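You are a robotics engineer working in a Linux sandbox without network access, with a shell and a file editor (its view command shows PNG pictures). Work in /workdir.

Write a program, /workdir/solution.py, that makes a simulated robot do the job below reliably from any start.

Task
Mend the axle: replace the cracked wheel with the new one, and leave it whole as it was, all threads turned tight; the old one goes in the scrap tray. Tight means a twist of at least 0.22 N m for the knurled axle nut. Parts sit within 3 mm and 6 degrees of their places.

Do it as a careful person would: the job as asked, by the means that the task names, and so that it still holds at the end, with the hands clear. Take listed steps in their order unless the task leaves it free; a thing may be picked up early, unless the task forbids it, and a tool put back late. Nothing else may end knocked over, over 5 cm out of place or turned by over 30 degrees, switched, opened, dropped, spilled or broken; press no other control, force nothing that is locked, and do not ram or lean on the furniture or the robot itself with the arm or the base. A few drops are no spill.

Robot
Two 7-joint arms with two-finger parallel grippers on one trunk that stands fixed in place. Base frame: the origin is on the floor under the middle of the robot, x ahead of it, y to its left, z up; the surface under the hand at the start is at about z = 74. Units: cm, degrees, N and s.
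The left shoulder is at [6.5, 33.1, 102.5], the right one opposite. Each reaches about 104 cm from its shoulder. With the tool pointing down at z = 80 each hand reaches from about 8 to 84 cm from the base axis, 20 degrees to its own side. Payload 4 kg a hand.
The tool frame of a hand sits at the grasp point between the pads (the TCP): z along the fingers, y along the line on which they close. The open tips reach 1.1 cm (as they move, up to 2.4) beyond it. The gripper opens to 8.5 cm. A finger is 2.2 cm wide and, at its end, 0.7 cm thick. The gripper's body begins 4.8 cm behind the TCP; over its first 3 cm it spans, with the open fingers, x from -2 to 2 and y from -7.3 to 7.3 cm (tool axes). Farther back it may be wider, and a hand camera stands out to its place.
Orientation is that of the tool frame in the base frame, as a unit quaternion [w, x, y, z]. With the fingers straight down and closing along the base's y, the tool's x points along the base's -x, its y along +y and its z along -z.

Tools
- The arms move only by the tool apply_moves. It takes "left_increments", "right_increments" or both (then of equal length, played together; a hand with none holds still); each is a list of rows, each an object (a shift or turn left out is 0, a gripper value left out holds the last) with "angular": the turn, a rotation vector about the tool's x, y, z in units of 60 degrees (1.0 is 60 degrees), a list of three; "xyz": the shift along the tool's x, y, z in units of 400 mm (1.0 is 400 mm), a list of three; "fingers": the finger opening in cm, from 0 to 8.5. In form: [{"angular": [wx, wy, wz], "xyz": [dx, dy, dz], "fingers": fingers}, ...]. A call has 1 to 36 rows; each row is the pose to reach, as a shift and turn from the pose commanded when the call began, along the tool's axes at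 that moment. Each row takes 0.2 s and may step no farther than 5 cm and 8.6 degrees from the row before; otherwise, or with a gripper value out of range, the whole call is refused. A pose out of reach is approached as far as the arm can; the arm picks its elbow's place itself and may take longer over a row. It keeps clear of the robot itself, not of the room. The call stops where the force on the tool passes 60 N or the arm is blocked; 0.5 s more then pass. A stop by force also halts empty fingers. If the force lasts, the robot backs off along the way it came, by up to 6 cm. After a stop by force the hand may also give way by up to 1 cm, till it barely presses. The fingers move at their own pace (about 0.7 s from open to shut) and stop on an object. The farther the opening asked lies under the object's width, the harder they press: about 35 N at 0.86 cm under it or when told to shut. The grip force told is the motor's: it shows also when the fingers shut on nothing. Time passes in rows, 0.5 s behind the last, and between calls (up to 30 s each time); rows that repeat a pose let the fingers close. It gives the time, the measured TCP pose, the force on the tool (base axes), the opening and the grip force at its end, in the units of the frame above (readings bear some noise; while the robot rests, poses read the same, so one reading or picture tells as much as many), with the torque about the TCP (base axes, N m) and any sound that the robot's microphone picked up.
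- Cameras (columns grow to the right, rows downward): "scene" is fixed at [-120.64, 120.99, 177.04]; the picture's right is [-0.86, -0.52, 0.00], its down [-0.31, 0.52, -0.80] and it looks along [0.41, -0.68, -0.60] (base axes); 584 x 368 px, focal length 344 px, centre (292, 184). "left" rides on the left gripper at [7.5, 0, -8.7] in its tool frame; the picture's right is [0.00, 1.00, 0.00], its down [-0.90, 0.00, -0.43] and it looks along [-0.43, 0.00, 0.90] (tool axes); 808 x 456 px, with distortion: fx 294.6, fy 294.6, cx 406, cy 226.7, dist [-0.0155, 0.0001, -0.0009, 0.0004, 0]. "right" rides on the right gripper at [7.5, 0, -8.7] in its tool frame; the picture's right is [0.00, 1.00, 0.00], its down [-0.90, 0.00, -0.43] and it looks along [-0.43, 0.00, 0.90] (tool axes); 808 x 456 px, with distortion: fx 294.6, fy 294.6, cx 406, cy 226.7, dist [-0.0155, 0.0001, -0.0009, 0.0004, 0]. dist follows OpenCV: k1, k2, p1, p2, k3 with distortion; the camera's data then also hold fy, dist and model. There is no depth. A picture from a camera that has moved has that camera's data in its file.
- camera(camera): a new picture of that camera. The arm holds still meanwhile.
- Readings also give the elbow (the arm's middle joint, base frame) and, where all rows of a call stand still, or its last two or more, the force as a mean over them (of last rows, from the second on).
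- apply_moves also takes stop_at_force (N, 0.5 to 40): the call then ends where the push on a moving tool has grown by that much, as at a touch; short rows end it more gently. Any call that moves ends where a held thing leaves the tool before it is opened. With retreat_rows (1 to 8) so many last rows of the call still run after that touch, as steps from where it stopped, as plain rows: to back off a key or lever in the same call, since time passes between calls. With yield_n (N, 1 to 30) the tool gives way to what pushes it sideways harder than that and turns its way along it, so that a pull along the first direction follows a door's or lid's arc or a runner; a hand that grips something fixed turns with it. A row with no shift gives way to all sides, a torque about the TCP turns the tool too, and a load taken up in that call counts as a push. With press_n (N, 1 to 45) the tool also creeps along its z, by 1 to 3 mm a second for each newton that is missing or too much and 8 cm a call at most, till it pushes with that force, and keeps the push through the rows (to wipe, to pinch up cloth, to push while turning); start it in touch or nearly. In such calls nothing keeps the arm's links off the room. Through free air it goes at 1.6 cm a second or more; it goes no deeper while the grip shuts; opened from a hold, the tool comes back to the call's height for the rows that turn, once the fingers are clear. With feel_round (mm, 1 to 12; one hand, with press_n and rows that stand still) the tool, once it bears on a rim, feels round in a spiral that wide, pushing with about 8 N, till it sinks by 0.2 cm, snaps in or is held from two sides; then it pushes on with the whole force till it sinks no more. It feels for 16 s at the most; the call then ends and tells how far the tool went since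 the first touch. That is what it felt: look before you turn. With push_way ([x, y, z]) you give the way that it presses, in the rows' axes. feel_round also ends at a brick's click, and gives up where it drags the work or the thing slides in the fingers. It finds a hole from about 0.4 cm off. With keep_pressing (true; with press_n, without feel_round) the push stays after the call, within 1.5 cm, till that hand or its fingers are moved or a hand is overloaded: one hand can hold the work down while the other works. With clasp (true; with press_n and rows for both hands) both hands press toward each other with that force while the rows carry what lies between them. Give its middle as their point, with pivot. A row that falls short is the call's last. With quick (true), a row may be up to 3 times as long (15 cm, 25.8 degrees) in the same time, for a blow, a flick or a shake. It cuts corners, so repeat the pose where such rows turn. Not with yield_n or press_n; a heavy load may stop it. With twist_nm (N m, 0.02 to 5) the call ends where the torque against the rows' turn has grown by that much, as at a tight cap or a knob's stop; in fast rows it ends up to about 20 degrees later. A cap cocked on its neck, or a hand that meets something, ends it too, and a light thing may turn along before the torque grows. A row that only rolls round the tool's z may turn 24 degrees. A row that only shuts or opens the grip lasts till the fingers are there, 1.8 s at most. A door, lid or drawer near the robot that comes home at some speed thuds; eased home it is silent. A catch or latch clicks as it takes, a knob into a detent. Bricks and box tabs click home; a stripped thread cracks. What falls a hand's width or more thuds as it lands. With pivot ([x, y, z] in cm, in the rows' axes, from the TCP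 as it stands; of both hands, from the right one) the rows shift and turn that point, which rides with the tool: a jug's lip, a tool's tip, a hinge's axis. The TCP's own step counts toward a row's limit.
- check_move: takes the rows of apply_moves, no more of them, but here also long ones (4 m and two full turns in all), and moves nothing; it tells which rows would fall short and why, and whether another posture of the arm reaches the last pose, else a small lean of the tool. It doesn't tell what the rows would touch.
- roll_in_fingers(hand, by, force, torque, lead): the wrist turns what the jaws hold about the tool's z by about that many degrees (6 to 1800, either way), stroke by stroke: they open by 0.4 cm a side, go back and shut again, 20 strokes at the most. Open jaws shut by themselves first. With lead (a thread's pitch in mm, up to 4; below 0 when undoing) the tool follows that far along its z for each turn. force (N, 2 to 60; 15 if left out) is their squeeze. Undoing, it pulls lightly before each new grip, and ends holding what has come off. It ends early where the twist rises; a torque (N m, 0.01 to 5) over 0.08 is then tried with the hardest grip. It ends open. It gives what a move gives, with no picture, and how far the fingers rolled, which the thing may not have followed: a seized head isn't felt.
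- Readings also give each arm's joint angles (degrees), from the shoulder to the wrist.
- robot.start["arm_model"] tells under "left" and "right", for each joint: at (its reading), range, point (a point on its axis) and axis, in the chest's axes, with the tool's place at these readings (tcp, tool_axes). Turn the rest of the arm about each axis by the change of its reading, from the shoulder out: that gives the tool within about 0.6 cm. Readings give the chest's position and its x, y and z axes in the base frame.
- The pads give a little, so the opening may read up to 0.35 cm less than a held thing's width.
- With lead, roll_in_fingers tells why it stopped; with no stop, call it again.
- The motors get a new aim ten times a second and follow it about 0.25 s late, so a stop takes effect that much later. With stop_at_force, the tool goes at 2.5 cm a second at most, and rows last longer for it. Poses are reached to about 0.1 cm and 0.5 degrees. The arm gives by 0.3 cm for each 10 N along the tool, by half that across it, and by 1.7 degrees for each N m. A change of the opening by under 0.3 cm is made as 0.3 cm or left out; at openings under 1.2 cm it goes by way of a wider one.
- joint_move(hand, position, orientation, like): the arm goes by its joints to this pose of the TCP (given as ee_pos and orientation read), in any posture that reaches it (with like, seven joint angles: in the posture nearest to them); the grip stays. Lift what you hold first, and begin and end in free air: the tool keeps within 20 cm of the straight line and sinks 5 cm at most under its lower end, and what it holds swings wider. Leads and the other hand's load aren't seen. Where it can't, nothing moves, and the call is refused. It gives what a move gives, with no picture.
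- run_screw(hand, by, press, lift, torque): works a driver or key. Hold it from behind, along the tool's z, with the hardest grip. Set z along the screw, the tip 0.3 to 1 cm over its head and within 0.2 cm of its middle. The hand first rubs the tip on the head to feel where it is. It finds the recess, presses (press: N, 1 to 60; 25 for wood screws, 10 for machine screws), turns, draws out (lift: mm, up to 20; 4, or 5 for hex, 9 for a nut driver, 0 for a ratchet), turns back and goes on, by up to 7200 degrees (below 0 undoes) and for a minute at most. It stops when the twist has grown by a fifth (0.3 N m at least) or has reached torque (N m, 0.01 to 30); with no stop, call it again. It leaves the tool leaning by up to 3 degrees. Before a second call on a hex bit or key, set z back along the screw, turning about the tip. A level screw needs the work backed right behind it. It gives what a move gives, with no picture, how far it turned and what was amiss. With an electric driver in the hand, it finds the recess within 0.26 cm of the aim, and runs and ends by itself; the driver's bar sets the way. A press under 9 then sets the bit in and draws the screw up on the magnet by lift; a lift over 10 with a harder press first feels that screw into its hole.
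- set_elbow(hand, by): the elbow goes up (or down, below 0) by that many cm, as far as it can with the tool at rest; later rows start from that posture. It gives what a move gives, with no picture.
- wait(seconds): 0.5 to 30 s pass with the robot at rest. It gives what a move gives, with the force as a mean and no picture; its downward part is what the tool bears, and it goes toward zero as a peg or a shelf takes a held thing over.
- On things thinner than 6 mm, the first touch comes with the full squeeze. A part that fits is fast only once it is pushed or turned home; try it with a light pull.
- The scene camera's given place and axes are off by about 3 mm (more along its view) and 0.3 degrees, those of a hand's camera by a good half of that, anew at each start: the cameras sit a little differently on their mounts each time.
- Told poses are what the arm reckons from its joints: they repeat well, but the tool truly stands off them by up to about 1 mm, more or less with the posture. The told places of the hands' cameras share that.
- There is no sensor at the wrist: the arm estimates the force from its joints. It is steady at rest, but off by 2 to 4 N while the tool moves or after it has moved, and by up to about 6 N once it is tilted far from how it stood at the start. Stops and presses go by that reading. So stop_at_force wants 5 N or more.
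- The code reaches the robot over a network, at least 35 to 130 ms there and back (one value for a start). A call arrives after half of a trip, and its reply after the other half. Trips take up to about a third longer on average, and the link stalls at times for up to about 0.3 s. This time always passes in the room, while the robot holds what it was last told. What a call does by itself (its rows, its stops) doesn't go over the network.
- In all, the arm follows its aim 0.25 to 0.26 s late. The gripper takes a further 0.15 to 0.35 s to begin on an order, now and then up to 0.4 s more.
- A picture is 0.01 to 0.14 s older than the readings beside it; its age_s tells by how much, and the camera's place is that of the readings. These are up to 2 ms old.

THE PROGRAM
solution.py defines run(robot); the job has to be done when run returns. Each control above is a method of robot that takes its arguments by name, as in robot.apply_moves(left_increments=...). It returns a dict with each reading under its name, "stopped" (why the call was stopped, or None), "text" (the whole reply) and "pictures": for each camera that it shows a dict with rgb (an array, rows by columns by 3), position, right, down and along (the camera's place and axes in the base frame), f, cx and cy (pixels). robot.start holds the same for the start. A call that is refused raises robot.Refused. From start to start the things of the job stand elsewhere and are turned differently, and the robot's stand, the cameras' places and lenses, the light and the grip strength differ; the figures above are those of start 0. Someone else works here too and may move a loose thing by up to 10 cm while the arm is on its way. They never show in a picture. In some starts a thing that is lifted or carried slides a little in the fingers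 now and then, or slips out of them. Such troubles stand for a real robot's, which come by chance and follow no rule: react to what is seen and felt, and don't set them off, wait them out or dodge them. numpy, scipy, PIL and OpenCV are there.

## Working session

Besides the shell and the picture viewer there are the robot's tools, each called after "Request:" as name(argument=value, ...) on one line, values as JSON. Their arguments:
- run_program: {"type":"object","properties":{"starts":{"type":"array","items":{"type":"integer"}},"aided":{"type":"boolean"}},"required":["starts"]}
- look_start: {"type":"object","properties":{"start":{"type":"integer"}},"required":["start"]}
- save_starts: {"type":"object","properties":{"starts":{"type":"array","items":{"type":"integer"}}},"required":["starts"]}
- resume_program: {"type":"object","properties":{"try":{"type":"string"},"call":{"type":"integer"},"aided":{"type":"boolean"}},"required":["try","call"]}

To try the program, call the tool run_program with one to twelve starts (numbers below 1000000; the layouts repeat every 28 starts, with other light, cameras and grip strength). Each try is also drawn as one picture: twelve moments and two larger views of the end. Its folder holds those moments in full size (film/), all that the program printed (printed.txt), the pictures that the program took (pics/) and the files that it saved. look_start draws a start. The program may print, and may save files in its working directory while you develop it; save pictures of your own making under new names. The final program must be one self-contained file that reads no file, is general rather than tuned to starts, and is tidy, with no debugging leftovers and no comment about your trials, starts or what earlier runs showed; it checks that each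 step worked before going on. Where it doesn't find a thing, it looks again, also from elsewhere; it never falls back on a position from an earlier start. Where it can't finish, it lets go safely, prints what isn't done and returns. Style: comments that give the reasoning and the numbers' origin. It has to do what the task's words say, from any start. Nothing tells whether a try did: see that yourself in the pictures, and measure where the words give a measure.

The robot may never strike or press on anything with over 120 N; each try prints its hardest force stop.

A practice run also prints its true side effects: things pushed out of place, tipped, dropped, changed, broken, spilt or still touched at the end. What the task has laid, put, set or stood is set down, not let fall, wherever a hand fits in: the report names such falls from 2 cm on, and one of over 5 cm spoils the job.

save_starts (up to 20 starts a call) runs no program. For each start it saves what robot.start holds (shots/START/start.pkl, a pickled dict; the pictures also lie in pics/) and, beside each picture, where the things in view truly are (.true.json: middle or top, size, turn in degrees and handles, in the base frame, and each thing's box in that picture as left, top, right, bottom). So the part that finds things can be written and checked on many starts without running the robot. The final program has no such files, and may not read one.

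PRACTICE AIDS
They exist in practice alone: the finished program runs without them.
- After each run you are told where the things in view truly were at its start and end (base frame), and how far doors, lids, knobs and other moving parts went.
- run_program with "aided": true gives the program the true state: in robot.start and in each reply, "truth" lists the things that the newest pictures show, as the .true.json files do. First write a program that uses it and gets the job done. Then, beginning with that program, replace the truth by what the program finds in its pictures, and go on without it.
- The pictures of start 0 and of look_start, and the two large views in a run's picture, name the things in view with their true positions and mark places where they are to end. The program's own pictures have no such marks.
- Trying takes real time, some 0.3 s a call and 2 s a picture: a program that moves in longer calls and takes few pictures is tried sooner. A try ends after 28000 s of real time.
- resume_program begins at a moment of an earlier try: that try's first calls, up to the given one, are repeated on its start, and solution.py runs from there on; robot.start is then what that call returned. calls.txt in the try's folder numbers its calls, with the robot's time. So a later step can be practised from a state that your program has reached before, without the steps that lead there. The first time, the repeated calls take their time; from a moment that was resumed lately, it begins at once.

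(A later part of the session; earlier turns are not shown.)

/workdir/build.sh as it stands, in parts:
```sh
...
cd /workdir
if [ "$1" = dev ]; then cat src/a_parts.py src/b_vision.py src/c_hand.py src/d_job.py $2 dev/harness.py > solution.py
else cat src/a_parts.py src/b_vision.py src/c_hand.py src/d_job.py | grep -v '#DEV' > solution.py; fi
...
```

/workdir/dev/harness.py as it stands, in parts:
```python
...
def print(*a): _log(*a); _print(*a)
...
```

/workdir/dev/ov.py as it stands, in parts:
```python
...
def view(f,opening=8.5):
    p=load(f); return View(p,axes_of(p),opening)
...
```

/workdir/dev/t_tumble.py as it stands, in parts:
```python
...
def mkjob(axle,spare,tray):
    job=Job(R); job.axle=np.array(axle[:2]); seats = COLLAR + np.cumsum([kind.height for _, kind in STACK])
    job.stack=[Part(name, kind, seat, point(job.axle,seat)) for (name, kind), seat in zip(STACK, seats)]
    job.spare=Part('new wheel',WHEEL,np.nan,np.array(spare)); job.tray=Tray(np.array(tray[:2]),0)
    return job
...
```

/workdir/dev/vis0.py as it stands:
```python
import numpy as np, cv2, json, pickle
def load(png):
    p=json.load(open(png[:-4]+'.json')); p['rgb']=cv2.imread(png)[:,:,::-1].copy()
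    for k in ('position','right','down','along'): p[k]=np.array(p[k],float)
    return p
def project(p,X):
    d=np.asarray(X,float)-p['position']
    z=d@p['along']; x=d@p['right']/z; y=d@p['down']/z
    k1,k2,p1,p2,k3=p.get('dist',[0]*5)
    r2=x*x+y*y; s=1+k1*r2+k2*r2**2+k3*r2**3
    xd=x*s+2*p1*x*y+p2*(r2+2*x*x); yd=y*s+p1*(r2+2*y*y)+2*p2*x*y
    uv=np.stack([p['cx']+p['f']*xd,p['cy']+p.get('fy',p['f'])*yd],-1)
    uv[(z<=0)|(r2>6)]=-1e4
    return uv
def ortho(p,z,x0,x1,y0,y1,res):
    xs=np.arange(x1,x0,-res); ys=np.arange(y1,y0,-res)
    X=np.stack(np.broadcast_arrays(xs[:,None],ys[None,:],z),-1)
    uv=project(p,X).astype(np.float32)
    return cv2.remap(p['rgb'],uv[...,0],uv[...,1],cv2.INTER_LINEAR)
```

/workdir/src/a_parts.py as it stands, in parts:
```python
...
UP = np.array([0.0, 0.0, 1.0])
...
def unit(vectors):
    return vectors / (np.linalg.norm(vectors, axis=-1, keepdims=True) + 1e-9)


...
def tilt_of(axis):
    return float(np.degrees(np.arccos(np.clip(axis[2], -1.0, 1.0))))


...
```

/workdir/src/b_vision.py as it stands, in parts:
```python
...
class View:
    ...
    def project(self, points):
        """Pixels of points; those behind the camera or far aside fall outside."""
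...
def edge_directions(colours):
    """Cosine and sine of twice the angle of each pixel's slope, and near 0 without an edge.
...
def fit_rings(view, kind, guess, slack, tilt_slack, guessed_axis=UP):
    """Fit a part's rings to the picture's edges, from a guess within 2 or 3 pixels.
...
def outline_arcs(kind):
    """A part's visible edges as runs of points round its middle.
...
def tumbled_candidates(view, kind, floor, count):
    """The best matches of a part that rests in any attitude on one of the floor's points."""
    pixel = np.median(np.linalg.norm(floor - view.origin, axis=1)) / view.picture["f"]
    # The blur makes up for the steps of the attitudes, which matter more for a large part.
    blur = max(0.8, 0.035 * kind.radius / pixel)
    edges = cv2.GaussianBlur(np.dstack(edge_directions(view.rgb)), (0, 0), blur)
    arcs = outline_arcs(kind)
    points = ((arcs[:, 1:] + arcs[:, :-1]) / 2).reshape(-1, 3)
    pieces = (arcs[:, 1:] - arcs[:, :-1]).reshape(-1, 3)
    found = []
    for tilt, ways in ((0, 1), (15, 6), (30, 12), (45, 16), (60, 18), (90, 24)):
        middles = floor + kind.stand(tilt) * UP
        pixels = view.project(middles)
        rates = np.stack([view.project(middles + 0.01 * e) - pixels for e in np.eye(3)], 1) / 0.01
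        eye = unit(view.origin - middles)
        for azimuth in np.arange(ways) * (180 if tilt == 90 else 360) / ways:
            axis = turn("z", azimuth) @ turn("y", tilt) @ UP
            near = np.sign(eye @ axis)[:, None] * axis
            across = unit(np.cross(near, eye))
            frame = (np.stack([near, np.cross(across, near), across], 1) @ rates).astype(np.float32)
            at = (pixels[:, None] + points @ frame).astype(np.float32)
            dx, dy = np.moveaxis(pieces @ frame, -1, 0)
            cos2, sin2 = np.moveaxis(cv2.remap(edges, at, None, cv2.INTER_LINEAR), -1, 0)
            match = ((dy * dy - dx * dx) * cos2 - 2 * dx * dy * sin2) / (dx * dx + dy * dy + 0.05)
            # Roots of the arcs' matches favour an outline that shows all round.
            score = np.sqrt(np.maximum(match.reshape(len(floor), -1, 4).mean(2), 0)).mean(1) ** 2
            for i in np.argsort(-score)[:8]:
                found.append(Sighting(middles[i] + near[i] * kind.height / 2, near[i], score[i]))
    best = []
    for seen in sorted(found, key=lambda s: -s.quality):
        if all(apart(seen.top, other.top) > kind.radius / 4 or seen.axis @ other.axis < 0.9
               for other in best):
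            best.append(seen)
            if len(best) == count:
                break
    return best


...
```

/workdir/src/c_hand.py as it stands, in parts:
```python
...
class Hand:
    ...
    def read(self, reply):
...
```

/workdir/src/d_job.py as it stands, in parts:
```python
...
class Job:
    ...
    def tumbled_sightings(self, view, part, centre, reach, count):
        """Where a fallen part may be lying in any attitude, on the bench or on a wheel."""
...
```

```bash
cd /workdir && sed -n 401,900p src/d_job.py; cat dev/harness.py; cat dev/t_tumble.py
```

```text
        ahead = azimuth_of(part.top - hand.shoulder)
        for play in (1.6, 0.8):
            shape = hand_shape(kind.width + play)
            for aside, lean, end in product(range(-105, 106, 15), (*LEAN_RANGE, 0, 20, LEAN), ends):
                axes = attitude(ahead + aside, lean)
                # The pads square up a part that is a little askew between them.
                askew = np.degrees(np.arcsin(abs(axes[:, 1] @ end)))
                upright = lean + np.degrees(np.arctan2(end @ heading(ahead + aside), end[2]))
                if askew > 20 or (kind is WHEEL and not -5 < upright < LEAN + 5):
                    continue
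                unrighted = abs(upright - np.clip(upright, *LEAN_RANGE))
                repeats = sum(np.linalg.norm(rotation_between(axes, old)) < 25 for old in part.tried)
                for along in np.linspace(-1.0, 1.0, 5):
                    position = deepest - axes @ (along, 0.0, TIP_REACH)
                    lift = max(0.0, self.intrusion(shape, position, axes, part))
                    if lift < 0.35 * kind.bite and not hand.overreach(position, axes).any():
                        cost = (3 * lift / kind.bite + abs(along + lean / 50) + (1.6 - play)
                                + abs(aside) / 60 + abs(lean) / 100 + askew / 8 + unrighted / 10
                                + 3 * repeats)
                        yield cost, position + lift * UP, axes, kind.width + play, upright, end

    def retrieve(self, part):
        """Take a part from where the usual grip won't do, and lay it down in the open."""
        for hand in sorted((self.left, self.right), key=lambda hand: apart(hand.shoulder, part.top)):
            self.travel(hand, point(part.top[:2] - (10, 0), CRUISE + WHEEL.height))
            hand.expect(part.kind)
            for cost, position, axes, gap, lean, end in sorted(self.odd_grips(hand, part),
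                                                               key=lambda grip: grip[0])[:40]:
                if hand.reaches([(hand.aloft(position, axes), axes), (position, axes)]):
                    _log('odd grip',hand.side,round(cost,2),position.round(2),axes[:,2].round(2),axes[:,1].round(2),gap,round(lean))#DEV
                    part.top, part.axis = part.middle + end * part.kind.height / 2, end
                    hand.hold, hand.gap, hand.lean = axes.T @ (part.top - position), gap, lean
                    self.travel(hand, part.top + HOVER * UP, axes)
                    part.astray = True
                    self.grip(hand, part)
                    if hand.feel_to(hand.top + HOVER * UP, 15.0, 0.5) > 1.0:
                        raise Setback("it is caught under something")
                    self.park(hand, part)
                    return
        raise Halt(f"neither hand can get at the {part.name}")

    def scrap(self, hand, part):
        """Set the held wheel down in the tray."""
        # Sideways first and then ahead, since the leaflet stands behind the axle.
        corner = (min(self.axle[0], self.tray.middle[0]), self.tray.middle[1])
        self.travel(hand, point(corner, BENCH + HOVER + WHEEL.height))
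        # Just over the rim, the tray shows all round the wheel; from higher up, more of the bench.
        height = low = TRAY_RIM + WHEEL.height + 1.5
        for _ in range(5):
            hand.bring(point(self.tray.middle, height), hand.facing(self.tray.middle))
            view = hand.look()
            hand.gauge(view)
            tray = find_tray(view, self.tray.middle, 14 + height - low, cover=hand.top)
            _log('tray',tray)#DEV
            if tray is None:
                height += 4
                continue
            moved, self.tray = apart(tray.middle, self.tray.middle), tray
            if moved < 3 and height == low:
                hand.bring(point(tray.middle, low), hand.facing(tray.middle))
                self.set_down(hand, part, TRAY_FLOOR)
                return
            height = low
        raise Halt("the tray isn't to be seen")

    def thread_on(self, hand, part):
        """Slide the held part down the axle onto its seat, or the nut onto the thread's start."""
        kind = part.kind
        rest = part.seat + (THREAD_LENGTH if kind is NUT else 0.0)
        above = point(self.axle, AXLE_TIP + kind.height + 0.6)
        self.travel(hand, self.over_axle(kind))
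        for _ in range(3):
            hand.gauge(hand.look())
            hand.bring(above, hand.facing(self.axle))
            hand.settle(above)
            left = hand.feel_to(point(hand.top, rest - 0.2), step=0.4 if kind.lean else 0.2)
            if left > 0.5:
                hand.play([row()] * 2, press_n=8, feel_round=3, push_way=list(hand.axes.T @ -UP))
                left = hand.feel_to(point(hand.top, rest - 0.2), step=0.3)
            if left < 0.5:
                part.top, part.axis = point(self.axle, rest), UP
                return
            hand.feel_to(point(hand.top, CRUISE + kind.height), 15.0)
        raise Setback("it doesn't go onto the axle")

    def mount(self, hand, part):
        self.thread_on(hand, part)
        if part.kind is NUT:
            self.tighten_nut(hand, part)
        hand.release()

    def let_go(self, part):
        """After a setback: end with empty fingers, clear of everything."""
        hand = self.working
        if hand.holding and self.on_axle(hand.top) and hand.top[2] < AXLE_TIP + part.kind.height:
            hand.feel_to(point(hand.top, part.seat))
            part.top, part.axis = point(self.axle, hand.top[2]), UP
        elif hand.holding:
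            self.park(hand, part)
        hand.release()
        hand.rise()

    def move(self, hand, part, deliver, arrived):
        """Take a part and deliver it, until a look shows that it has arrived."""
        self.moving, upset = part, False
        # Two rounds do when all goes well; a fall costs up to five more.
        for _ in range(20):
            try:
                if upset:
                    self.let_go(part)
                    upset = False
                hovering = not part.astray and self.locate(hand, part)
                if not hovering:
                    self.search(part)
                if arrived(part):
                    return
                if not self.handy(hand, part):
                    self.retrieve(part)
                elif hovering:
                    self.take(hand, part)
                    deliver(hand, part)
            except Setback as setback:
                print(f"{part.name}: {setback}")
                upset = True
                if isinstance(setback, Slip):
                    part.top, part.astray = self.working.top, True
        raise Halt(f"the {part.name} couldn't be put in its place")

    # ------------------------------------------------------------ the nut

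    def undo_nut(self, hand, nut):
        """Unscrew the gripped nut and lift it off the axle."""
        self.tight = False
        to_rise = nut.seat + THREAD_LENGTH - nut.top[2]
        lead = PITCH * 2 * STROKE / 360
        # Its height is known to a millimetre only, so the pulls begin one stroke late.
        for stroke in range(int(to_rise / lead) + 6):
            hand.holding = False
            if stroke:
                hand.roll(2 * STROKE, fingers=hand.gap - 0.6)
            hand.roll(-2 * STROKE, fingers=0.0, lead=-lead if stroke * lead < to_rise else 0.0)
            hand.holding = stroke * lead > to_rise
            if hand.holding and hand.feel_to(point(hand.top, CRUISE + NUT.height), 8.0, 0.15) < 0.5:
                return
        hand.holding = False
        raise Setback("it doesn't come off the thread")

    def twist(self, hand):
        """The torque that the nut bears while the hardest grip slips round it."""
        # One reading is off by 0.1 N m, and after a fast turn the pads have already relaxed.
        # So many short nudges are averaged, less the same nudges with open fingers.
        means = []
        for fingers in (0.0, hand.gap):
            hand.play([row(fingers=fingers)])
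            torques = []
            for _ in range(7):
                hand.play([row(swing=(0, 0, 3))])
                torques.append(hand.torque[2])
            means.append(np.mean(torques[1:]))
        hand.roll(-42.0, hand.gap)
        return float(means[0] - means[1])

    def tighten_nut(self, hand, nut):
        """Screw the nut down from the thread's start and turn it tight."""
        hand.holding = False
        lead = PITCH * 2 * STROKE / 360
        hand.roll(STROKE, fingers=0.0, lead=lead / 2)
        hand.release()
        top = nut.top - lead / 2 * UP
        hand.expect(NUT)
        hand.settle(top)
        for stroke in range(int(THREAD_LENGTH / lead) + 1):
            hand.roll(-2 * STROKE, fingers=hand.gap - 0.6)
            hand.roll(2 * STROKE, fingers=0.0, lead=lead if top[2] - stroke * lead > nut.seat else 0.0)
        hand.roll(-STROKE, fingers=hand.gap - 0.6)
        for _ in range(4):
            twist = self.twist(hand)
            print(f"nut: twist {twist:.2f} N m")
            self.tight = twist >= TIGHT
            if self.tight:
                return
            hand.roll(-STROKE, fingers=hand.gap - 0.6)
            hand.roll(2 * STROKE, fingers=0.0)
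            hand.roll(-STROKE, fingers=hand.gap - 0.6)

    # ------------------------------------------------------------ all in order

    def mend(self):
        self.survey()
        self.calibrate()
        near = self.nearest_hand(self.axle)
        removed = []
        for part in self.stack[:1:-1]:
            if part.kind is WHEEL and self.locate(near, part) and wear(self.view, part.top) > 0:
                break
            self.move(near, part, self.park, self.parked)
            removed.append(part)
        else:
            raise Halt("neither of the wheels within reach looks cracked")
        self.to_do.pop(0)
        self.move(self.right, part, self.scrap, self.scrapped)
        self.to_do.pop(0)
        self.spare.seat = part.seat
        self.move(self.left, self.spare, self.mount, self.seated)
        self.to_do.pop(0)
        for part in reversed(removed):
            self.move(near, part, self.mount, self.seated)
        self.to_do.pop(0)
        if not self.tight:
            raise Halt(f"the nut is down, but its twist reads under {TIGHT} N m")


def run(robot):
    job = Job(robot)
    trouble = (Halt, Setback, robot.Refused)
    try:
        job.mend()
        print("The axle is mended.")
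    except trouble as reason:
        print(f"Stopped, since {reason}. Not done: {'; '.join(job.to_do)}.")
    try:
        if job.working.holding:
            job.let_go(job.moving)
        for hand in (job.left, job.right):
            job.rest(hand)
    except trouble as reason:
        print(f"The hands aren't clear, since {reason}.")

# ---- development harness
import time as _time, pickle as _pickle, traceback as _tb
class _Guard(BaseException): pass
class _Proxy:
    def __init__(s,r):
        s.r=r; s.start=r.start; s.Refused=r.Refused; s.n=0; s.t0=_time.time(); s.last=r.start
    def __getattr__(s,name):
        f=getattr(s.r,name)
        def call(**kw):
            s.n+=1
            if s.n>900: raise _Guard('call guard')
            rep=f(**kw); s.last=rep
            if name=='camera': _log('  #%d pic %s'%(s.n,kw['camera']),_tr(rep))
            elif name in('apply_moves','wait'):
                h='left' if 'left_increments' in kw else 'right' if 'right_increments' in kw else s.h
                s.h=h
                rows=kw.get(h+'_increments',[])
                opts={k:v for k,v in kw.items() if 'increments' not in k}
                _log('  #%d t%.0f %s n%d %s'%(s.n,rep['clock'],h[0],len(rows),opts or ''),rep[h+'_ee_pos'],'F',rep[h+'_ft_force'],'T',rep[h+'_torque'],'w',rep[h+'_gripper_width'],'g',rep[h+'_grip_force'],'J',[int(j) for j in rep[h+'_joint angles']],'STOP '+rep['stopped'] if rep['stopped'] else '',*_extra(rep),'@@',_tr(rep))
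            return rep
        return call
_LOG=[]
def _log(*a): _LOG.append(' '.join(str(x) for x in a))
_print=print
def print(*a): _log(*a); _print(*a)
def _extra(rep):
    return [l for l in rep['text'].split('\n') if l and not l.startswith(('left','right','chest','clock','truth','stopped in'))]
def _tr(rep):
    return ' | '.join('%s %s t%s'%(o['name'].split()[-1] if 'cracked' not in o['name'] else 'CR',o.get('centre',o.get('top')),o.get('tilt')) for o in rep.get('truth',[]) if any(k in o['name'] for k in('nut','washer','spacer','wheel','tray')))
_run=run
def run(robot):
    p=_Proxy(robot)
    try: _run(p)
    except BaseException:
        print(_tb.format_exc())
    _print('calls',p.n,'real %.0f'%(_time.time()-p.t0))
    open('log.txt','w').write('\n'.join(_LOG)+'\n')
import sys,glob,json,time; sys.path.insert(0,'/workdir/dev')
from ov import *
class R: start=pickle.load(open('/workdir/shots/0/start.pkl','rb'))
def mkjob(axle,spare,tray):
    job=Job(R); job.axle=np.array(axle[:2]); seats = COLLAR + np.cumsum([kind.height for _, kind in STACK])
    job.stack=[Part(name, kind, seat, point(job.axle,seat)) for (name, kind), seat in zip(STACK, seats)]
    job.spare=Part('new wheel',WHEEL,np.nan,np.array(spare)); job.tray=Tray(np.array(tray[:2]),0)
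    return job
if __name__=='__main__':
  ims=[]
  for s,idx,fs in ((10,-1,('116','118','120')),(12,-1,('081','083','085')),(1,-1,('081','083','085')),(7,-2,('099','101','103'))):
    r=json.load(open(f'/workdir/runs/016_start{s}/drops.json'))[-1]
    job=mkjob(r['axle'],[o[1] for o in r['others'] if o[0]=='new wheel'][0],r['tray'])
    part=job.stack[idx]; part.astray=part.dropped=True
    if idx==-2: job.stack[-1].top=np.array([51.4,10.4,75.6])
    c=np.array(r['o']['centre']); print(s,c,r['o']['tilt'])
    for f in fs:
        v=view(glob.glob(f'/workdir/runs/016_start{s}/pics/{f}_*.png')[0],5.6)
        t=time.time(); G=job.tumbled_sightings(v,part,point(job.axle,BENCH),32,8); t=time.time()-t
        print(' %.1fs'%t,[('%.1f'%np.linalg.norm(g.top-g.axis*part.kind.height/2-c),round(tilt_of(g.axis)),round(float(g.quality),2)) for g in G])
        F=sorted([fit_rings(v,k,n.top,(2,2,.4),10,n.axis) for n in job.tumbled_sightings(v,part,c,3,6) for k in part.faces],key=lambda s:-s.quality)
        print('     ',[((g.top-g.axis*part.kind.height/2-c).round(2).tolist(),round(tilt_of(g.axis)),round(float(g.quality),2)) for g in F[:3]], shows_boss(v,F[0]) if F else None)
        ims.append(draw(v,part.kind,F,130,centre=c))
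  tile(ims,6)
```

```bash
cd /workdir && cat dev/ov.py dev/x_drops.py dev/brief.sh; ls runs; nproc
```

```text
import sys,time,pickle; sys.path.insert(0,'/workdir/dev')
_log=lambda *a:print(*a) if a[0] in ("boss",) else None
exec("".join(open("/workdir/src/"+f).read() for f in ("a_parts.py","b_vision.py","c_hand.py","d_job.py")))
from vis0 import load
from tile import tile
def axes_of(p):
    s,c=0.4308,0.9024
    x=-c*p['down']-s*p['along']; z=-s*p['down']+c*p['along']
    return np.stack([x,p['right'],z],1)
def view(f,opening=8.5):
    p=load(f); return View(p,axes_of(p),opening)
def tcp(v): return v.origin-v.tool_axes@CAMERA_MOUNT
def draw(v,kind,S,size=240,zoom=None,centre=None):
    c=v.project((S[0].top if S else centre)[None])[0]
    d=np.linalg.norm((S[0].top if S else centre)-v.origin)
    half=max(20,int(kind.radius*1.5/d*295))
    z=size/half
    M=np.array([[z,0,size-z*c[0]],[0,z,size-z*c[1]]])
    im=cv2.warpAffine(np.ascontiguousarray(v.picture['rgb'][:,:,::-1]),M,(2*size,2*size),flags=cv2.INTER_CUBIC)
    im=(255*(im/255.)**0.7).astype(np.uint8)
    for k,s in enumerate(S[:1]):
        for r,dd,_ in kind.rings:
            P=circle(s.top,s.axis,r,dd); sh=v.shows(P)
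            for q,o in zip(v.project(P),sh):
                q=M@[q[0],q[1],1]
                cv2.circle(im,(int(round(q[0])),int(round(q[1]))),1,(0,0,255) if o else (255,0,0),-1)
    if S: cv2.putText(im,'%.2f %s t%.1f'%(S[0].quality,np.round(S[0].top,2),tilt_of(S[0].axis)),(2,14),0,0.5,(0,255,0),1)
    return im

# ---- experiment: how do dropped parts come to rest?
import json as _json
def _find(rep, part, job, prev):
    key={'nut':'nut','washer':'washer','upper spacer':'spacer','top wheel':'wheel'}[part.name]
    c=[o for o in rep.get('truth',[]) if o['name'].split()[-1]==key and 'cracked' not in o['name'] and 'centre' in o]
    if key=='spacer': c=[o for o in c if not (apart(o['centre'],job.axle)<0.7 and abs(o['centre'][2]-81.1)<0.5)]
    if key=='wheel': c=[o for o in c if not (apart(o['centre'],job.axle)<0.7 and o['centre'][2]<79) and apart(o['centre'],job.spare.top)>3]
    return c[0] if c else None
def run(robot):
    job=Job(robot); job.survey(); job.calibrate()
    rng=np.random.default_rng(int(abs(job.spare.top[0]*1000+job.spare.top[1]*77))%100000)
    hand=job.near; out=[]
    def shot(part):
        rep=robot.camera(camera=hand.side); return rep,_find(rep,part,job,None)
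    for part,N in zip(job.stack[:2:-1],(4,4,3,5)):
        try:
            for k in range(N):
                job.locate(hand,part)
                was_on=job.on_axle(part.top)
                job.take(hand,part)
                place=job.free_place(hand,part)
                hand.rise()
                over=job.over_axle(part.kind)
                job.travel(hand,over)
                u=rng.random(); tilt=rng.uniform(0,20)*rng.choice([-1,1])
                if u<0.15:
                    mode='tip'; tilt*=0.3
                    hand.bring(over+np.append(rng.normal(0,0.3,2),0),hand.axes@turn('y',tilt))
                    hand.release()
                else:
                    if u<0.7:
                        mode='path'; a=over.copy(); b=point(place,over[2])
                        if rng.random()<0.5: a,b=b,a
                    else:
                        mode='vert'; a=point(place,over[2]); b=point(place,BENCH+part.kind.height+4)
                    ax=hand.facing(a)@turn('y',tilt)
                    hand.bring(a,ax)
                    sh=hand.axes.T@(b-hand.top); n=10; t=np.arange(1,n+1)/n; j=rng.integers(0,7)
                    hand.holding=False
                    hand.play([row(sh*s,**({'fingers':hand.gap+1} if i>=j else {})) for i,s in enumerate(t*t*(3-2*t))])
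                at=hand.top.copy()
                hand.play([row()]*8)
                hand.rise(); hand.expect(WHEEL)
                o=None; pics=[]
                for off in ((-14,0),(-8,14),(-8,-14),(-28,0)):
                    job.travel(hand,point(job.axle+off,CRUISE))
                    rep,o=shot(part); pics.append(robot.n)
                    if o: break
                rec=dict(part=part.name,mode=mode,tilt=round(tilt,1),at=at.round(1).tolist(),axle=job.axle.round(2).tolist(),o=o,pics=pics,side=hand.side,
                         others=[(p.name,p.top.round(1).tolist()) for p in job.others(part)],tray=job.tray.round(1).tolist())
                out.append(rec)
                if not o:
                    print('DROP',part.name,mode,'unseen'); break
                c=np.array(o['centre']); d=apart(c,job.axle)
                print('DROP',part.name,mode,'tilt0 %.0f'%tilt,'d %.1f'%d,'z %.2f'%c[2],'tilt',o['tilt'],o['foot_top_z'])
                flat=min(o['tilt'],180-o['tilt'])<2
                simple=flat and ((d<0.5) or (d>11.5 and c[2]<BENCH+part.kind.height/2+0.1 and all(apart(c,p.top)>p.kind.radius+part.kind.radius+3.5 for p in job.others(part))))
                if simple:
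                    part.top=point(job.axle,o['foot_top_z'][1]) if d<0.5 else point(c,BENCH+part.kind.height)
                    if part.kind is NUT and o['tilt']>90: break
                    continue
                z=max(c[2]+9,AXLE_TIP+5 if d<14 else 0)
                for off in ((0,0),(-4,5),(2,-6)):
                    job.travel(hand,point(c[:2]+off,z)); shot(part); pics.append(robot.n)
                part.top=point(c,c[2]+part.kind.height/2)
                if d<8 : raise Halt('on the stack')
                break
            if job.on_axle(part.top): job.move(hand,part,job.park,job.parked)
        except Setback as e:
            print('setback',part.name,e)
            try: job.recover(hand,part,True)
            except Setback: pass
            if job.on_axle(part.top): break
        except Halt as e:
            print('halt',e); break
        finally:
            _json.dump(out,open('drops.json','w'))
    _json.dump(out,open('drops.json','w'))
#!/bin/bash
# brief log: everything but plain moves
for d in "$@"; do echo "=== $d"; grep -v '^  #' $d/log.txt | cut -c1-${W:-170}; grep '^  #' $d/log.txt | grep -v ' pic ' | sed 's/@@.*//' | grep -E 'STOP|\] +[a-z]' | grep -v 'as much as was asked' | cut -c1-330; done
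003_start0
004_start0
005_start0
006_start0
007_start0
008_start0
009_start0
010_start0
011_start0
012_start0
012_start11
012_start15
012_start16
012_start18
012_start2
012_start21
012_start24
012_start25
012_start4
012_start6
012_start9
013_start0
014_start0
015_start18
015_start24
015_start4
015_start9
016_start1
016_start10
016_start12
016_start13
016_start3
016_start5
016_start7
016_start8
017_start8
018_start7
019_start0
020_start0
2
```

```bash
cd /workdir && python3 - <<'E'
s=open('src/b_vision.py').read()
old=s[s.index("    edges = cv2.GaussianBlur(np.dstack(edge_directions(view.rgb)), (0, 0), blur)\n"):s.index("    arcs = outline_arcs(kind)\n")]
new='''    edges = cv2.GaussianBlur(np.dstack(edge_directions(view.rgb)), (0, 0), blur)
    # Only the places with the most edges that run all ways are worth the trial.
    window = (2 * int(1.1 * kind.radius / pixel) + 3,) * 2
    curved = (cv2.blur(np.linalg.norm(edges, axis=2), window)
              - np.linalg.norm(cv2.blur(edges, window), axis=2))
    columns, rows = view.project(floor + kind.height / 2 * UP).astype(int).T
    floor = floor[np.argsort(-curved[rows, columns])[:6000]]
'''
s=s.replace(old,new)
open('src/b_vision.py','w').write(s)
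E
timeout 500 python3 dev/t_tumble.py
```

```text
10 [60.3  1.5 92.7] 162
 1.5s [('0.4', 15, 0.7), ('0.9', 0, 0.57), ('1.2', 60, 0.56), ('0.6', 30, 0.52), ('20.8', 90, 0.51), ('45.2', 90, 0.51), ('46.3', 30, 0.5), ('41.0', 90, 0.48)]
boss [ 44.3  80.2 100.4]
      [([0.16, -0.25, 0.02], 17, 1.0), ([0.13, -0.25, 0.08], 19, 1.0), ([0.35, -0.3, -0.16], 11, 0.88)] True
 1.4s [('0.5', 15, 0.68), ('45.6', 45, 0.61), ('0.9', 30, 0.59), ('24.8', 90, 0.57), ('36.8', 60, 0.56), ('31.8', 60, 0.56), ('46.0', 45, 0.56), ('22.1', 90, 0.56)]
boss [-15.   -9.5  -3.1]
      [([0.24, -0.29, -0.25], 18, 0.96), ([0.26, -0.21, -0.27], 22, 0.96), ([0.2, -0.3, -0.32], 17, 0.94)] False
 1.8s [('36.7', 60, 0.62), ('43.9', 60, 0.59), ('37.1', 60, 0.58), ('26.3', 120, 0.57), ('24.4', 90, 0.55), ('43.2', 135, 0.54), ('24.6', 90, 0.54), ('21.9', 90, 0.53)]
boss [-1.6  0.2  0.9]
      [([2.07, 0.61, 1.16], 90, 0.86), ([1.58, -0.38, 0.5], 90, 0.83), ([1.91, -1.44, 0.68], 62, 0.81)] False
12 [63.8  6.3 92.7] 161
 1.9s [('0.6', 0, 0.67), ('0.3', 30, 0.65), ('0.4', 30, 0.61), ('0.9', 60, 0.58), ('41.6', 45, 0.56), ('31.8', 45, 0.53), ('42.0', 45, 0.53), ('23.2', 90, 0.53)]
boss [47.8 65.7 73.3]
      [([0.25, 0.08, -0.36], 16, 0.97), ([0.03, 0.05, 0.08], 21, 0.94), ([-0.04, 0.01, 0.14], 21, 0.93)] True
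 2.1s [('0.4', 15, 0.75), ('0.4', 15, 0.65), ('41.5', 45, 0.64), ('41.9', 45, 0.62), ('0.4', 30, 0.61), ('31.7', 60, 0.58), ('29.1', 60, 0.57), ('24.0', 90, 0.54)]
boss [-1.7 26.4 33.5]
      [([0.29, 0.17, -0.27], 20, 0.93), ([0.24, 0.23, -0.3], 25, 0.9), ([0.19, 0.24, 0.2], 30, 0.84)] True
 2.0s [('0.5', 15, 0.68), ('41.3', 45, 0.65), ('26.1', 90, 0.65), ('37.8', 135, 0.64), ('41.7', 45, 0.64), ('39.4', 135, 0.63), ('0.4', 15, 0.6), ('28.8', 120, 0.59)]
boss [75.3 85.2 94.3]
      [([0.32, 0.16, -0.56], 17, 0.94), ([0.13, 0.29, 0.09], 22, 0.85), ([0.22, 0.36, 0.15], 24, 0.82)] True
1 [60.5 13.8 92.7] 30
 1.5s [('9.9', 45, 0.78), ('10.0', 60, 0.67), ('9.8', 15, 0.66), ('26.3', 135, 0.65), ('9.6', 45, 0.62), ('26.9', 90, 0.61), ('0.3', 30, 0.58), ('34.0', 120, 0.55)]
boss [-0.6 -0.2  0.2]
      [([-0.28, 2.03, 1.22], 91, 0.94), ([-0.01, -0.1, 0.18], 29, 0.91), ([2.46, 1.1, 0.65], 59, 0.91)] False
 2.2s [('0.3', 30, 0.57), ('27.7', 90, 0.57), ('37.1', 60, 0.57), ('27.6', 90, 0.56), ('36.9', 60, 0.55), ('26.8', 90, 0.53), ('37.3', 120, 0.53), ('27.3', 120, 0.53)]
boss [-0.4 -0.1  1.2]
      [([0.05, -0.16, 0.03], 28, 0.99), ([-0.05, -0.17, 0.38], 33, 0.91), ([-1.4, -2.82, 1.25], 93, 0.87)] False
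 1.7s [('36.7', 60, 0.59), ('34.8', 120, 0.57), ('35.2', 60, 0.54), ('27.3', 45, 0.54), ('26.5', 45, 0.54), ('26.9', 120, 0.54), ('0.3', 30, 0.53), ('26.8', 90, 0.51)]
boss [-0.3 -0.   0.2]
      [([-0.51, 2.11, -16.84], 95, 0.99), ([-0.65, 1.91, -16.86], 94, 0.92), ([0.19, -0.14, 0.17], 26, 0.9)] False
7 [64.5 15.6 91.6] 180
 1.1s [('23.1', 90, 0.88), ('44.0', 135, 0.87), ('44.3', 135, 0.87), ('44.6', 135, 0.86), ('23.3', 90, 0.86), ('1.4', 60, 0.83), ('0.1', 0, 0.82), ('3.0', 60, 0.8)]
boss [-9.5 -8.2 -7. ]
      [([-0.17, -0.09, 0.28], 1, 0.99), ([-0.49, -0.16, 1.27], 68, 0.98), ([-0.27, -0.09, 0.41], 4, 0.98)] False
 1.8s [('24.4', 90, 0.86), ('0.5', 15, 0.86), ('24.2', 90, 0.84), ('23.4', 60, 0.82), ('22.9', 90, 0.82), ('23.0', 90, 0.81), ('24.5', 90, 0.81), ('23.3', 60, 0.8)]
boss [-2.8 -1.7 -0.6]
      [([0.03, 0.06, 0.75], 20, 0.88), ([0.02, 0.01, -0.02], 1, 0.86), ([-0.02, -0.06, 0.88], 19, 0.85)] False
 1.9s [('7.5', 120, 0.86), ('7.0', 60, 0.86), ('6.8', 60, 0.86), ('7.7', 120, 0.86), ('7.1', 60, 0.84), ('18.8', 90, 0.82), ('18.6', 90, 0.82), ('18.2', 90, 0.81)]
boss [-4.9 -2.  -0.1]
      [([2.75, 1.54, 2.1], 90, 0.88), ([2.44, 2.39, 2.1], 90, 0.8), ([0.05, -0.05, -0.03], 2, 0.76)] False
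```

View /workdir/dev/a.png

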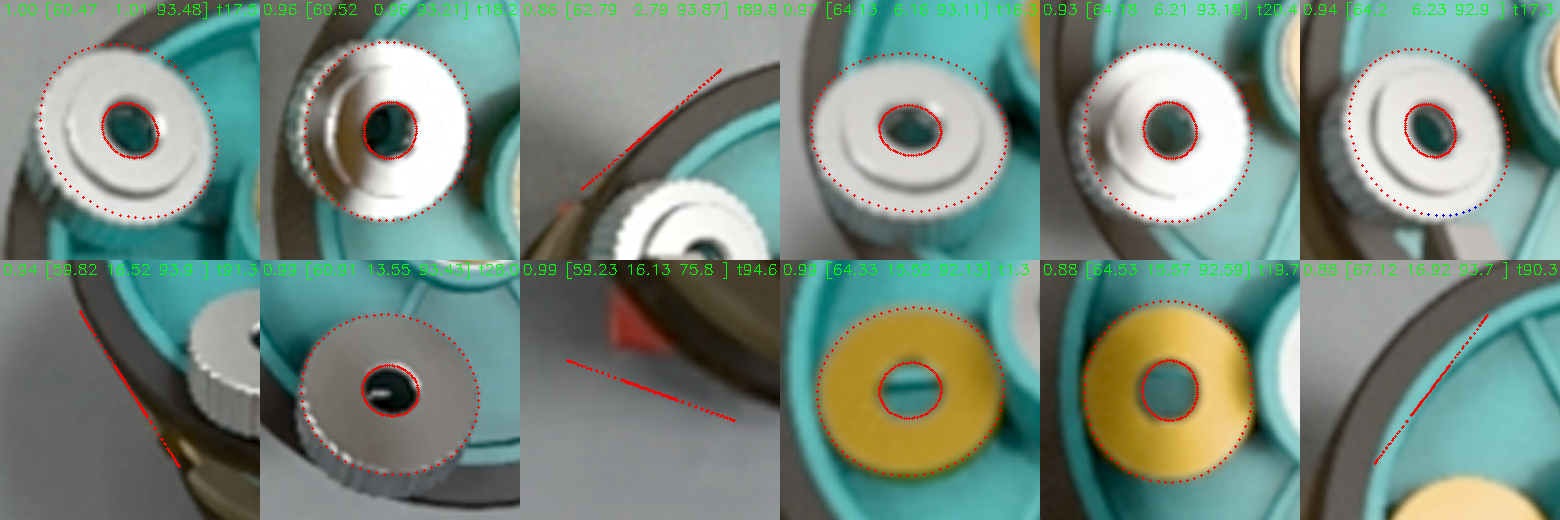

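```bash
cd /workdir && python3 - <<'E'
s=open('src/b_vision.py').read()
old=s[s.index("            # Roots of the arcs' matches favour"):s.index("            for i in np.argsort(-score)[:8]:")]
new='''            # Roots of the arcs' matches favour an outline that shows all round.
            roots = np.sqrt(np.maximum(match.reshape(len(floor), -1, 4).mean(2), 0))
            # Seen edge-on, the rings fit any straight edge, and the wall has to tell.
            facing = np.clip(2 * np.abs(eye @ axis) - 0.4, 0.0, 1.0)
            wall = roots[:, 8:].min(1) if len(arcs) > 8 else 0.0
            score = roots.mean(1) * (facing * roots[:, :8].mean(1) + (1 - facing) * wall)
'''
s=s.replace(old,new)
open('src/b_vision.py','w').write(s)
t=open('dev/t_tumble.py').read()
t=t.replace("        print('     ',","        F=[f for f in F if f.axis@unit(v.origin-f.top)>0.6]\n        print('     ',")
open('dev/t_tumble.py','w').write(t)
E
timeout 500 python3 dev/t_tumble.py
```

```text
10 [60.3  1.5 92.7] 162
 2.2s [('0.4', 15, 0.74), ('1.2', 60, 0.62), ('0.9', 0, 0.59), ('0.8', 45, 0.53), ('0.6', 45, 0.52), ('0.6', 15, 0.49), ('0.6', 30, 0.49), ('0.8', 60, 0.39)]
boss [ 44.3  80.2 100.4]
      [([0.16, -0.25, 0.02], 17, 1.0), ([0.31, -0.25, -0.18], 15, 0.99), ([0.47, -0.19, -0.4], 14, 0.88)] True
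 1.8s [('0.5', 15, 0.66), ('0.7', 15, 0.64), ('0.4', 15, 0.52), ('1.2', 45, 0.51), ('0.5', 45, 0.45), ('0.7', 45, 0.45), ('1.0', 45, 0.4), ('23.3', 45, 0.4)]
boss [-15.   -9.5  -3.1]
      [([0.24, -0.29, -0.25], 18, 0.96), ([0.26, -0.21, -0.27], 22, 0.96), ([0.2, -0.3, -0.32], 17, 0.94)] False
 1.7s [('18.7', 90, 0.44), ('34.2', 120, 0.39), ('34.0', 60, 0.37), ('34.2', 60, 0.37), ('18.3', 90, 0.35), ('18.3', 90, 0.34), ('34.7', 30, 0.34), ('34.2', 90, 0.34)]
boss [-18.1  -2.7  -0.1]
      [([1.73, -0.56, 0.46], 43, 0.63), ([1.72, -0.58, 0.5], 43, 0.54), ([0.91, -0.73, 0.66], 54, 0.52)] False
12 [63.8  6.3 92.7] 161
 1.6s [('0.1', 15, 0.72), ('0.9', 60, 0.67), ('0.5', 30, 0.58), ('0.8', 0, 0.55), ('31.6', 45, 0.51), ('0.3', 15, 0.49), ('0.7', 30, 0.49), ('31.8', 120, 0.48)]
boss [47.8 65.7 73.3]
      [([0.25, 0.08, -0.36], 16, 0.97), ([-0.04, 0.01, 0.14], 21, 0.93), ([-0.11, 0.05, 0.19], 27, 0.83)] True
 1.7s [('0.4', 15, 0.75), ('0.4', 15, 0.7), ('0.2', 15, 0.66), ('0.6', 45, 0.62), ('1.0', 45, 0.58), ('0.8', 45, 0.57), ('0.8', 45, 0.47), ('31.1', 120, 0.42)]
boss [-1.7 26.4 33.5]
      [([0.29, 0.17, -0.27], 20, 0.93), ([0.24, 0.23, -0.3], 25, 0.9), ([0.24, 0.25, 0.17], 30, 0.88)] True
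 2.0s [('0.6', 30, 0.75), ('0.9', 60, 0.62), ('0.6', 0, 0.62), ('0.7', 30, 0.55), ('0.4', 30, 0.53), ('31.5', 45, 0.51), ('0.5', 30, 0.5), ('0.7', 30, 0.47)]
boss [75.3 85.2 94.3]
      [([0.32, 0.16, -0.56], 17, 0.94), ([0.13, 0.29, 0.09], 22, 0.85), ([0.22, 0.36, 0.15], 24, 0.82)] True
1 [60.5 13.8 92.7] 30
 2.0s [('9.9', 45, 0.79), ('10.0', 60, 0.72), ('9.8', 15, 0.71), ('9.6', 45, 0.65), ('0.3', 30, 0.58), ('9.8', 60, 0.56), ('35.0', 45, 0.46), ('9.4', 15, 0.46)]
boss [-0.5 -0.3  0.6]
      [([-0.01, -0.1, 0.18], 29, 0.91), ([1.12, -0.26, 0.69], 68, 0.76), ([0.56, -0.14, -0.49], 13, 0.65)] False
 1.8s [('0.3', 30, 0.61), ('0.9', 30, 0.55), ('0.4', 30, 0.49), ('0.7', 0, 0.46), ('0.7', 30, 0.43), ('34.6', 120, 0.37), ('38.5', 135, 0.37), ('38.1', 30, 0.37)]
boss [-0.4 -0.1  1.2]
      [([0.05, -0.16, 0.03], 28, 0.99), ([-0.05, -0.17, 0.38], 33, 0.91), ([0.71, -0.27, 0.1], 30, 0.83)] False
 2.0s [('0.3', 30, 0.6), ('1.2', 60, 0.55), ('35.1', 120, 0.49), ('34.7', 45, 0.48), ('0.9', 0, 0.48), ('35.1', 45, 0.45), ('34.8', 120, 0.44), ('34.8', 45, 0.43)]
boss [-0.2  1.1  1.8]
      [([0.07, -0.07, 0.2], 30, 0.97), ([1.03, -0.44, 0.48], 64, 0.8), ([0.15, -0.14, 0.22], 27, 0.75)] False
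7 [64.5 15.6 91.6] 180
 1.7s [('1.4', 60, 0.83), ('0.1', 0, 0.82), ('0.9', 30, 0.75), ('1.0', 30, 0.74), ('1.4', 60, 0.72), ('1.0', 30, 0.67), ('0.7', 15, 0.61), ('1.5', 60, 0.47)]
boss [-9.5 -8.2 -7. ]
      [([-0.17, -0.09, 0.28], 1, 0.99), ([-0.49, -0.16, 1.27], 68, 0.98), ([-0.27, -0.09, 0.41], 4, 0.98)] False
 1.6s [('0.5', 15, 0.86), ('0.5', 15, 0.8), ('0.5', 15, 0.8), ('1.1', 45, 0.57), ('1.2', 45, 0.57), ('1.1', 45, 0.53), ('1.1', 45, 0.5), ('1.2', 45, 0.41)]
boss [-2.8 -1.7 -0.6]
      [([0.03, 0.06, 0.75], 20, 0.88), ([0.02, 0.01, -0.02], 1, 0.86), ([-0.02, -0.06, 0.88], 19, 0.85)] False
 2.0s [('1.1', 45, 0.74), ('0.5', 15, 0.71), ('0.8', 30, 0.69), ('0.5', 15, 0.62), ('1.2', 45, 0.53), ('0.9', 30, 0.45), ('1.2', 45, 0.42), ('22.9', 30, 0.4)]
boss [-4.1 -3.1 -2.1]
      [([0.05, -0.05, -0.03], 2, 0.76), ([-0.09, 0.15, 0.83], 25, 0.76), ([-0.0, 0.4, 0.75], 29, 0.7)] False
```

```bash
cd /workdir && cat > dev/t_pair.py <<'E'
import sys,glob,json,time,itertools; sys.path.insert(0,'/workdir/dev')
from t_tumble import *
for s,idx,fs in ((10,-1,('116','118','120')),(12,-1,('081','083','085')),(1,-1,('081','083','085')),(7,-2,('099','101','103'))):
    r=json.load(open(f'/workdir/runs/016_start{s}/drops.json'))[-1]
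    job=mkjob(r['axle'],[o[1] for o in r['others'] if o[0]=='new wheel'][0],r['tray'])
    part=job.stack[idx]; part.astray=part.dropped=True
    if idx==-2: job.stack[-1].top=np.array([51.4,10.4,75.6])
    c=np.array(r['o']['centre']); print(s,c,r['o']['tilt'])
    V=[view(glob.glob(f'/workdir/runs/016_start{s}/pics/{f}_*.png')[0],5.6) for f in fs]
    print('  eyes',[(v.origin-c).round(1).tolist() for v in V])
    for a,b in itertools.permutations(range(3),2):
        out=[]
        for n in job.tumbled_sightings(V[a],part,c,3,6):
            for k in part.faces:
                f=fit_rings(V[a],k,n.top,(2,2,.4),10,n.axis)
                if f.axis@unit(V[a].origin-f.top)<0.6: continue
                g=fit_rings(V[b],k,f.top,(.3,.3,.3),3,f.axis)
                h=fit_rings(V[a],k,g.top,(.3,.3,.3),3,g.axis)
                out.append((min(g.quality,h.quality),(g.top+h.top)/2,unit(g.axis+h.axis),np.linalg.norm(g.top-h.top)))
        out.sort(key=lambda o:-o[0])
        print('  ',a,b,[((t-ax*part.kind.height/2-c).round(2).tolist(),round(tilt_of(ax)),round(float(q),2),round(float(d),2)) for q,t,ax,d in out[:3]])
E
timeout 500 python3 dev/t_pair.py
```

```text
10 [60.3  1.5 92.7] 162
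  eyes [[-14.4, -4.6, 22.5], [-0.0, -0.1, 21.8], [-4.0, 5.1, 21.7]]
   0 1 [([0.23, -0.25, -0.11], 18, 0.94, 0.08), ([0.27, -0.26, -0.24], 17, 0.92, 0.15), ([0.27, -0.27, -0.3], 16, 0.89, 0.21)]
   0 2 [([0.33, -0.27, -0.33], 15, 0.57, 0.19), ([0.16, -0.19, -0.08], 21, 0.53, 0.04), ([0.19, -0.23, 0.01], 17, 0.53, 0.05)]
   1 0 [([0.26, -0.25, -0.22], 18, 0.97, 0.14), ([0.24, -0.26, -0.19], 17, 0.95, 0.15), ([0.13, -0.23, 0.18], 24, 0.88, 0.22)]
   1 2 [([0.25, -0.3, -0.32], 17, 0.6, 0.12), ([0.14, -0.32, -0.31], 16, 0.58, 0.16), ([0.26, -0.27, -0.28], 18, 0.55, 0.11)]
   2 0 [([1.74, -0.57, 0.46], 43, 0.44, 0.04), ([1.74, -0.56, 0.46], 43, 0.44, 0.03), ([0.82, -0.71, 0.49], 59, 0.28, 0.08)]
   2 1 [([1.69, -0.56, 0.48], 43, 0.41, 0.05), ([0.88, -0.73, 0.69], 54, 0.41, 0.03), ([1.7, -0.58, 0.48], 43, 0.4, 0.03)]
12 [63.8  6.3 92.7] 161
  eyes [[-12.7, -4.4, 22.6], [0.0, 0.0, 21.7], [-4.2, 5.0, 21.7]]
   0 1 [([0.28, 0.12, -0.42], 18, 0.94, 0.1), ([0.26, 0.15, -0.11], 22, 0.92, 0.18), ([0.18, 0.11, -0.07], 21, 0.91, 0.18)]
   0 2 [([0.29, 0.13, -0.43], 18, 0.98, 0.12), ([0.19, 0.19, -0.06], 22, 0.84, 0.21), ([0.31, 0.26, -0.11], 27, 0.66, 0.14)]
   1 0 [([0.25, 0.12, -0.3], 20, 0.93, 0.13), ([0.21, 0.18, -0.34], 26, 0.78, 0.1), ([0.52, -0.57, 0.33], 41, 0.54, 0.1)]
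   1 2 [([0.28, 0.19, -0.37], 21, 0.9, 0.04), ([0.25, 0.24, -0.4], 26, 0.8, 0.03), ([0.23, 0.28, 0.02], 26, 0.76, 0.12)]
   2 0 [([0.31, 0.13, -0.48], 18, 0.98, 0.11), ([0.11, 0.15, -0.03], 21, 0.88, 0.27), ([0.15, 0.2, -0.0], 23, 0.86, 0.26)]
   2 1 [([0.31, 0.15, -0.56], 19, 0.92, 0.06), ([0.29, 0.25, -0.03], 23, 0.86, 0.15), ([0.22, 0.21, -0.1], 22, 0.85, 0.13)]
1 [60.5 13.8 92.7] 30
  eyes [[-9.4, -1.7, 22.4], [0.0, -0.0, 21.7], [-4.1, 5.0, 21.8]]
   0 1 [([0.03, -0.12, 0.14], 29, 0.93, 0.05), ([1.03, -0.26, 0.54], 62, 0.48, 0.11), ([1.16, -0.26, 0.64], 68, 0.44, 0.05)]
   0 2 [([0.05, -0.09, 0.14], 29, 0.9, 0.08), ([0.48, -0.21, -0.53], 17, 0.66, 0.16), ([0.61, -0.25, -0.62], 11, 0.56, 0.17)]
   1 0 [([0.05, -0.12, 0.06], 29, 0.92, 0.07), ([-0.02, -0.13, 0.28], 30, 0.9, 0.11), ([-0.13, -0.14, 0.28], 38, 0.79, 0.1)]
   1 2 [([0.03, -0.12, 0.25], 31, 0.98, 0.09), ([0.07, -0.13, 0.08], 29, 0.98, 0.1), ([-0.02, -0.01, 0.33], 35, 0.78, 0.09)]
   2 0 [([0.05, -0.09, 0.13], 29, 0.92, 0.07), ([0.15, -0.11, 0.22], 27, 0.91, 0.12), ([0.12, -0.0, 0.13], 27, 0.76, 0.07)]
   2 1 [([0.06, -0.12, 0.16], 29, 0.96, 0.09), ([0.14, -0.14, 0.28], 27, 0.83, 0.08), ([0.1, -0.02, 0.08], 28, 0.7, 0.07)]
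7 [64.5 15.6 91.6] 180
  eyes [[-13.5, -3.5, 23.6], [-0.1, -0.1, 21.8], [-4.0, 5.2, 21.7]]
   0 1 [([0.01, -0.02, 0.0], 1, 0.87, 0.05), ([-0.02, -0.03, 0.1], 1, 0.85, 0.1), ([-0.08, -0.04, 0.26], 4, 0.81, 0.17)]
   0 2 [([0.02, -0.04, -0.01], 1, 0.76, 0.04), ([-0.05, -0.04, 0.16], 2, 0.63, 0.1), ([-0.14, -0.02, 0.34], 4, 0.62, 0.18)]
   1 0 [([0.02, -0.02, -0.03], 1, 0.85, 0.04), ([-0.03, -0.07, 0.92], 22, 0.49, 0.14), ([0.02, -0.01, 0.67], 21, 0.44, 0.01)]
   1 2 [([0.04, -0.03, -0.05], 1, 0.79, 0.07), ([-0.05, 0.06, 0.78], 19, 0.71, 0.12), ([-0.05, 0.1, 0.83], 18, 0.67, 0.08)]
   2 0 [([0.03, -0.05, -0.03], 1, 0.75, 0.05), ([-0.1, 0.15, 0.79], 25, 0.45, 0.05), ([-0.06, 0.13, 0.73], 32, 0.41, 0.06)]
   2 1 [([0.04, -0.02, -0.03], 2, 0.82, 0.07), ([-0.07, 0.09, 0.91], 23, 0.72, 0.14), ([-0.01, 0.04, 0.71], 30, 0.68, 0.09)]
```

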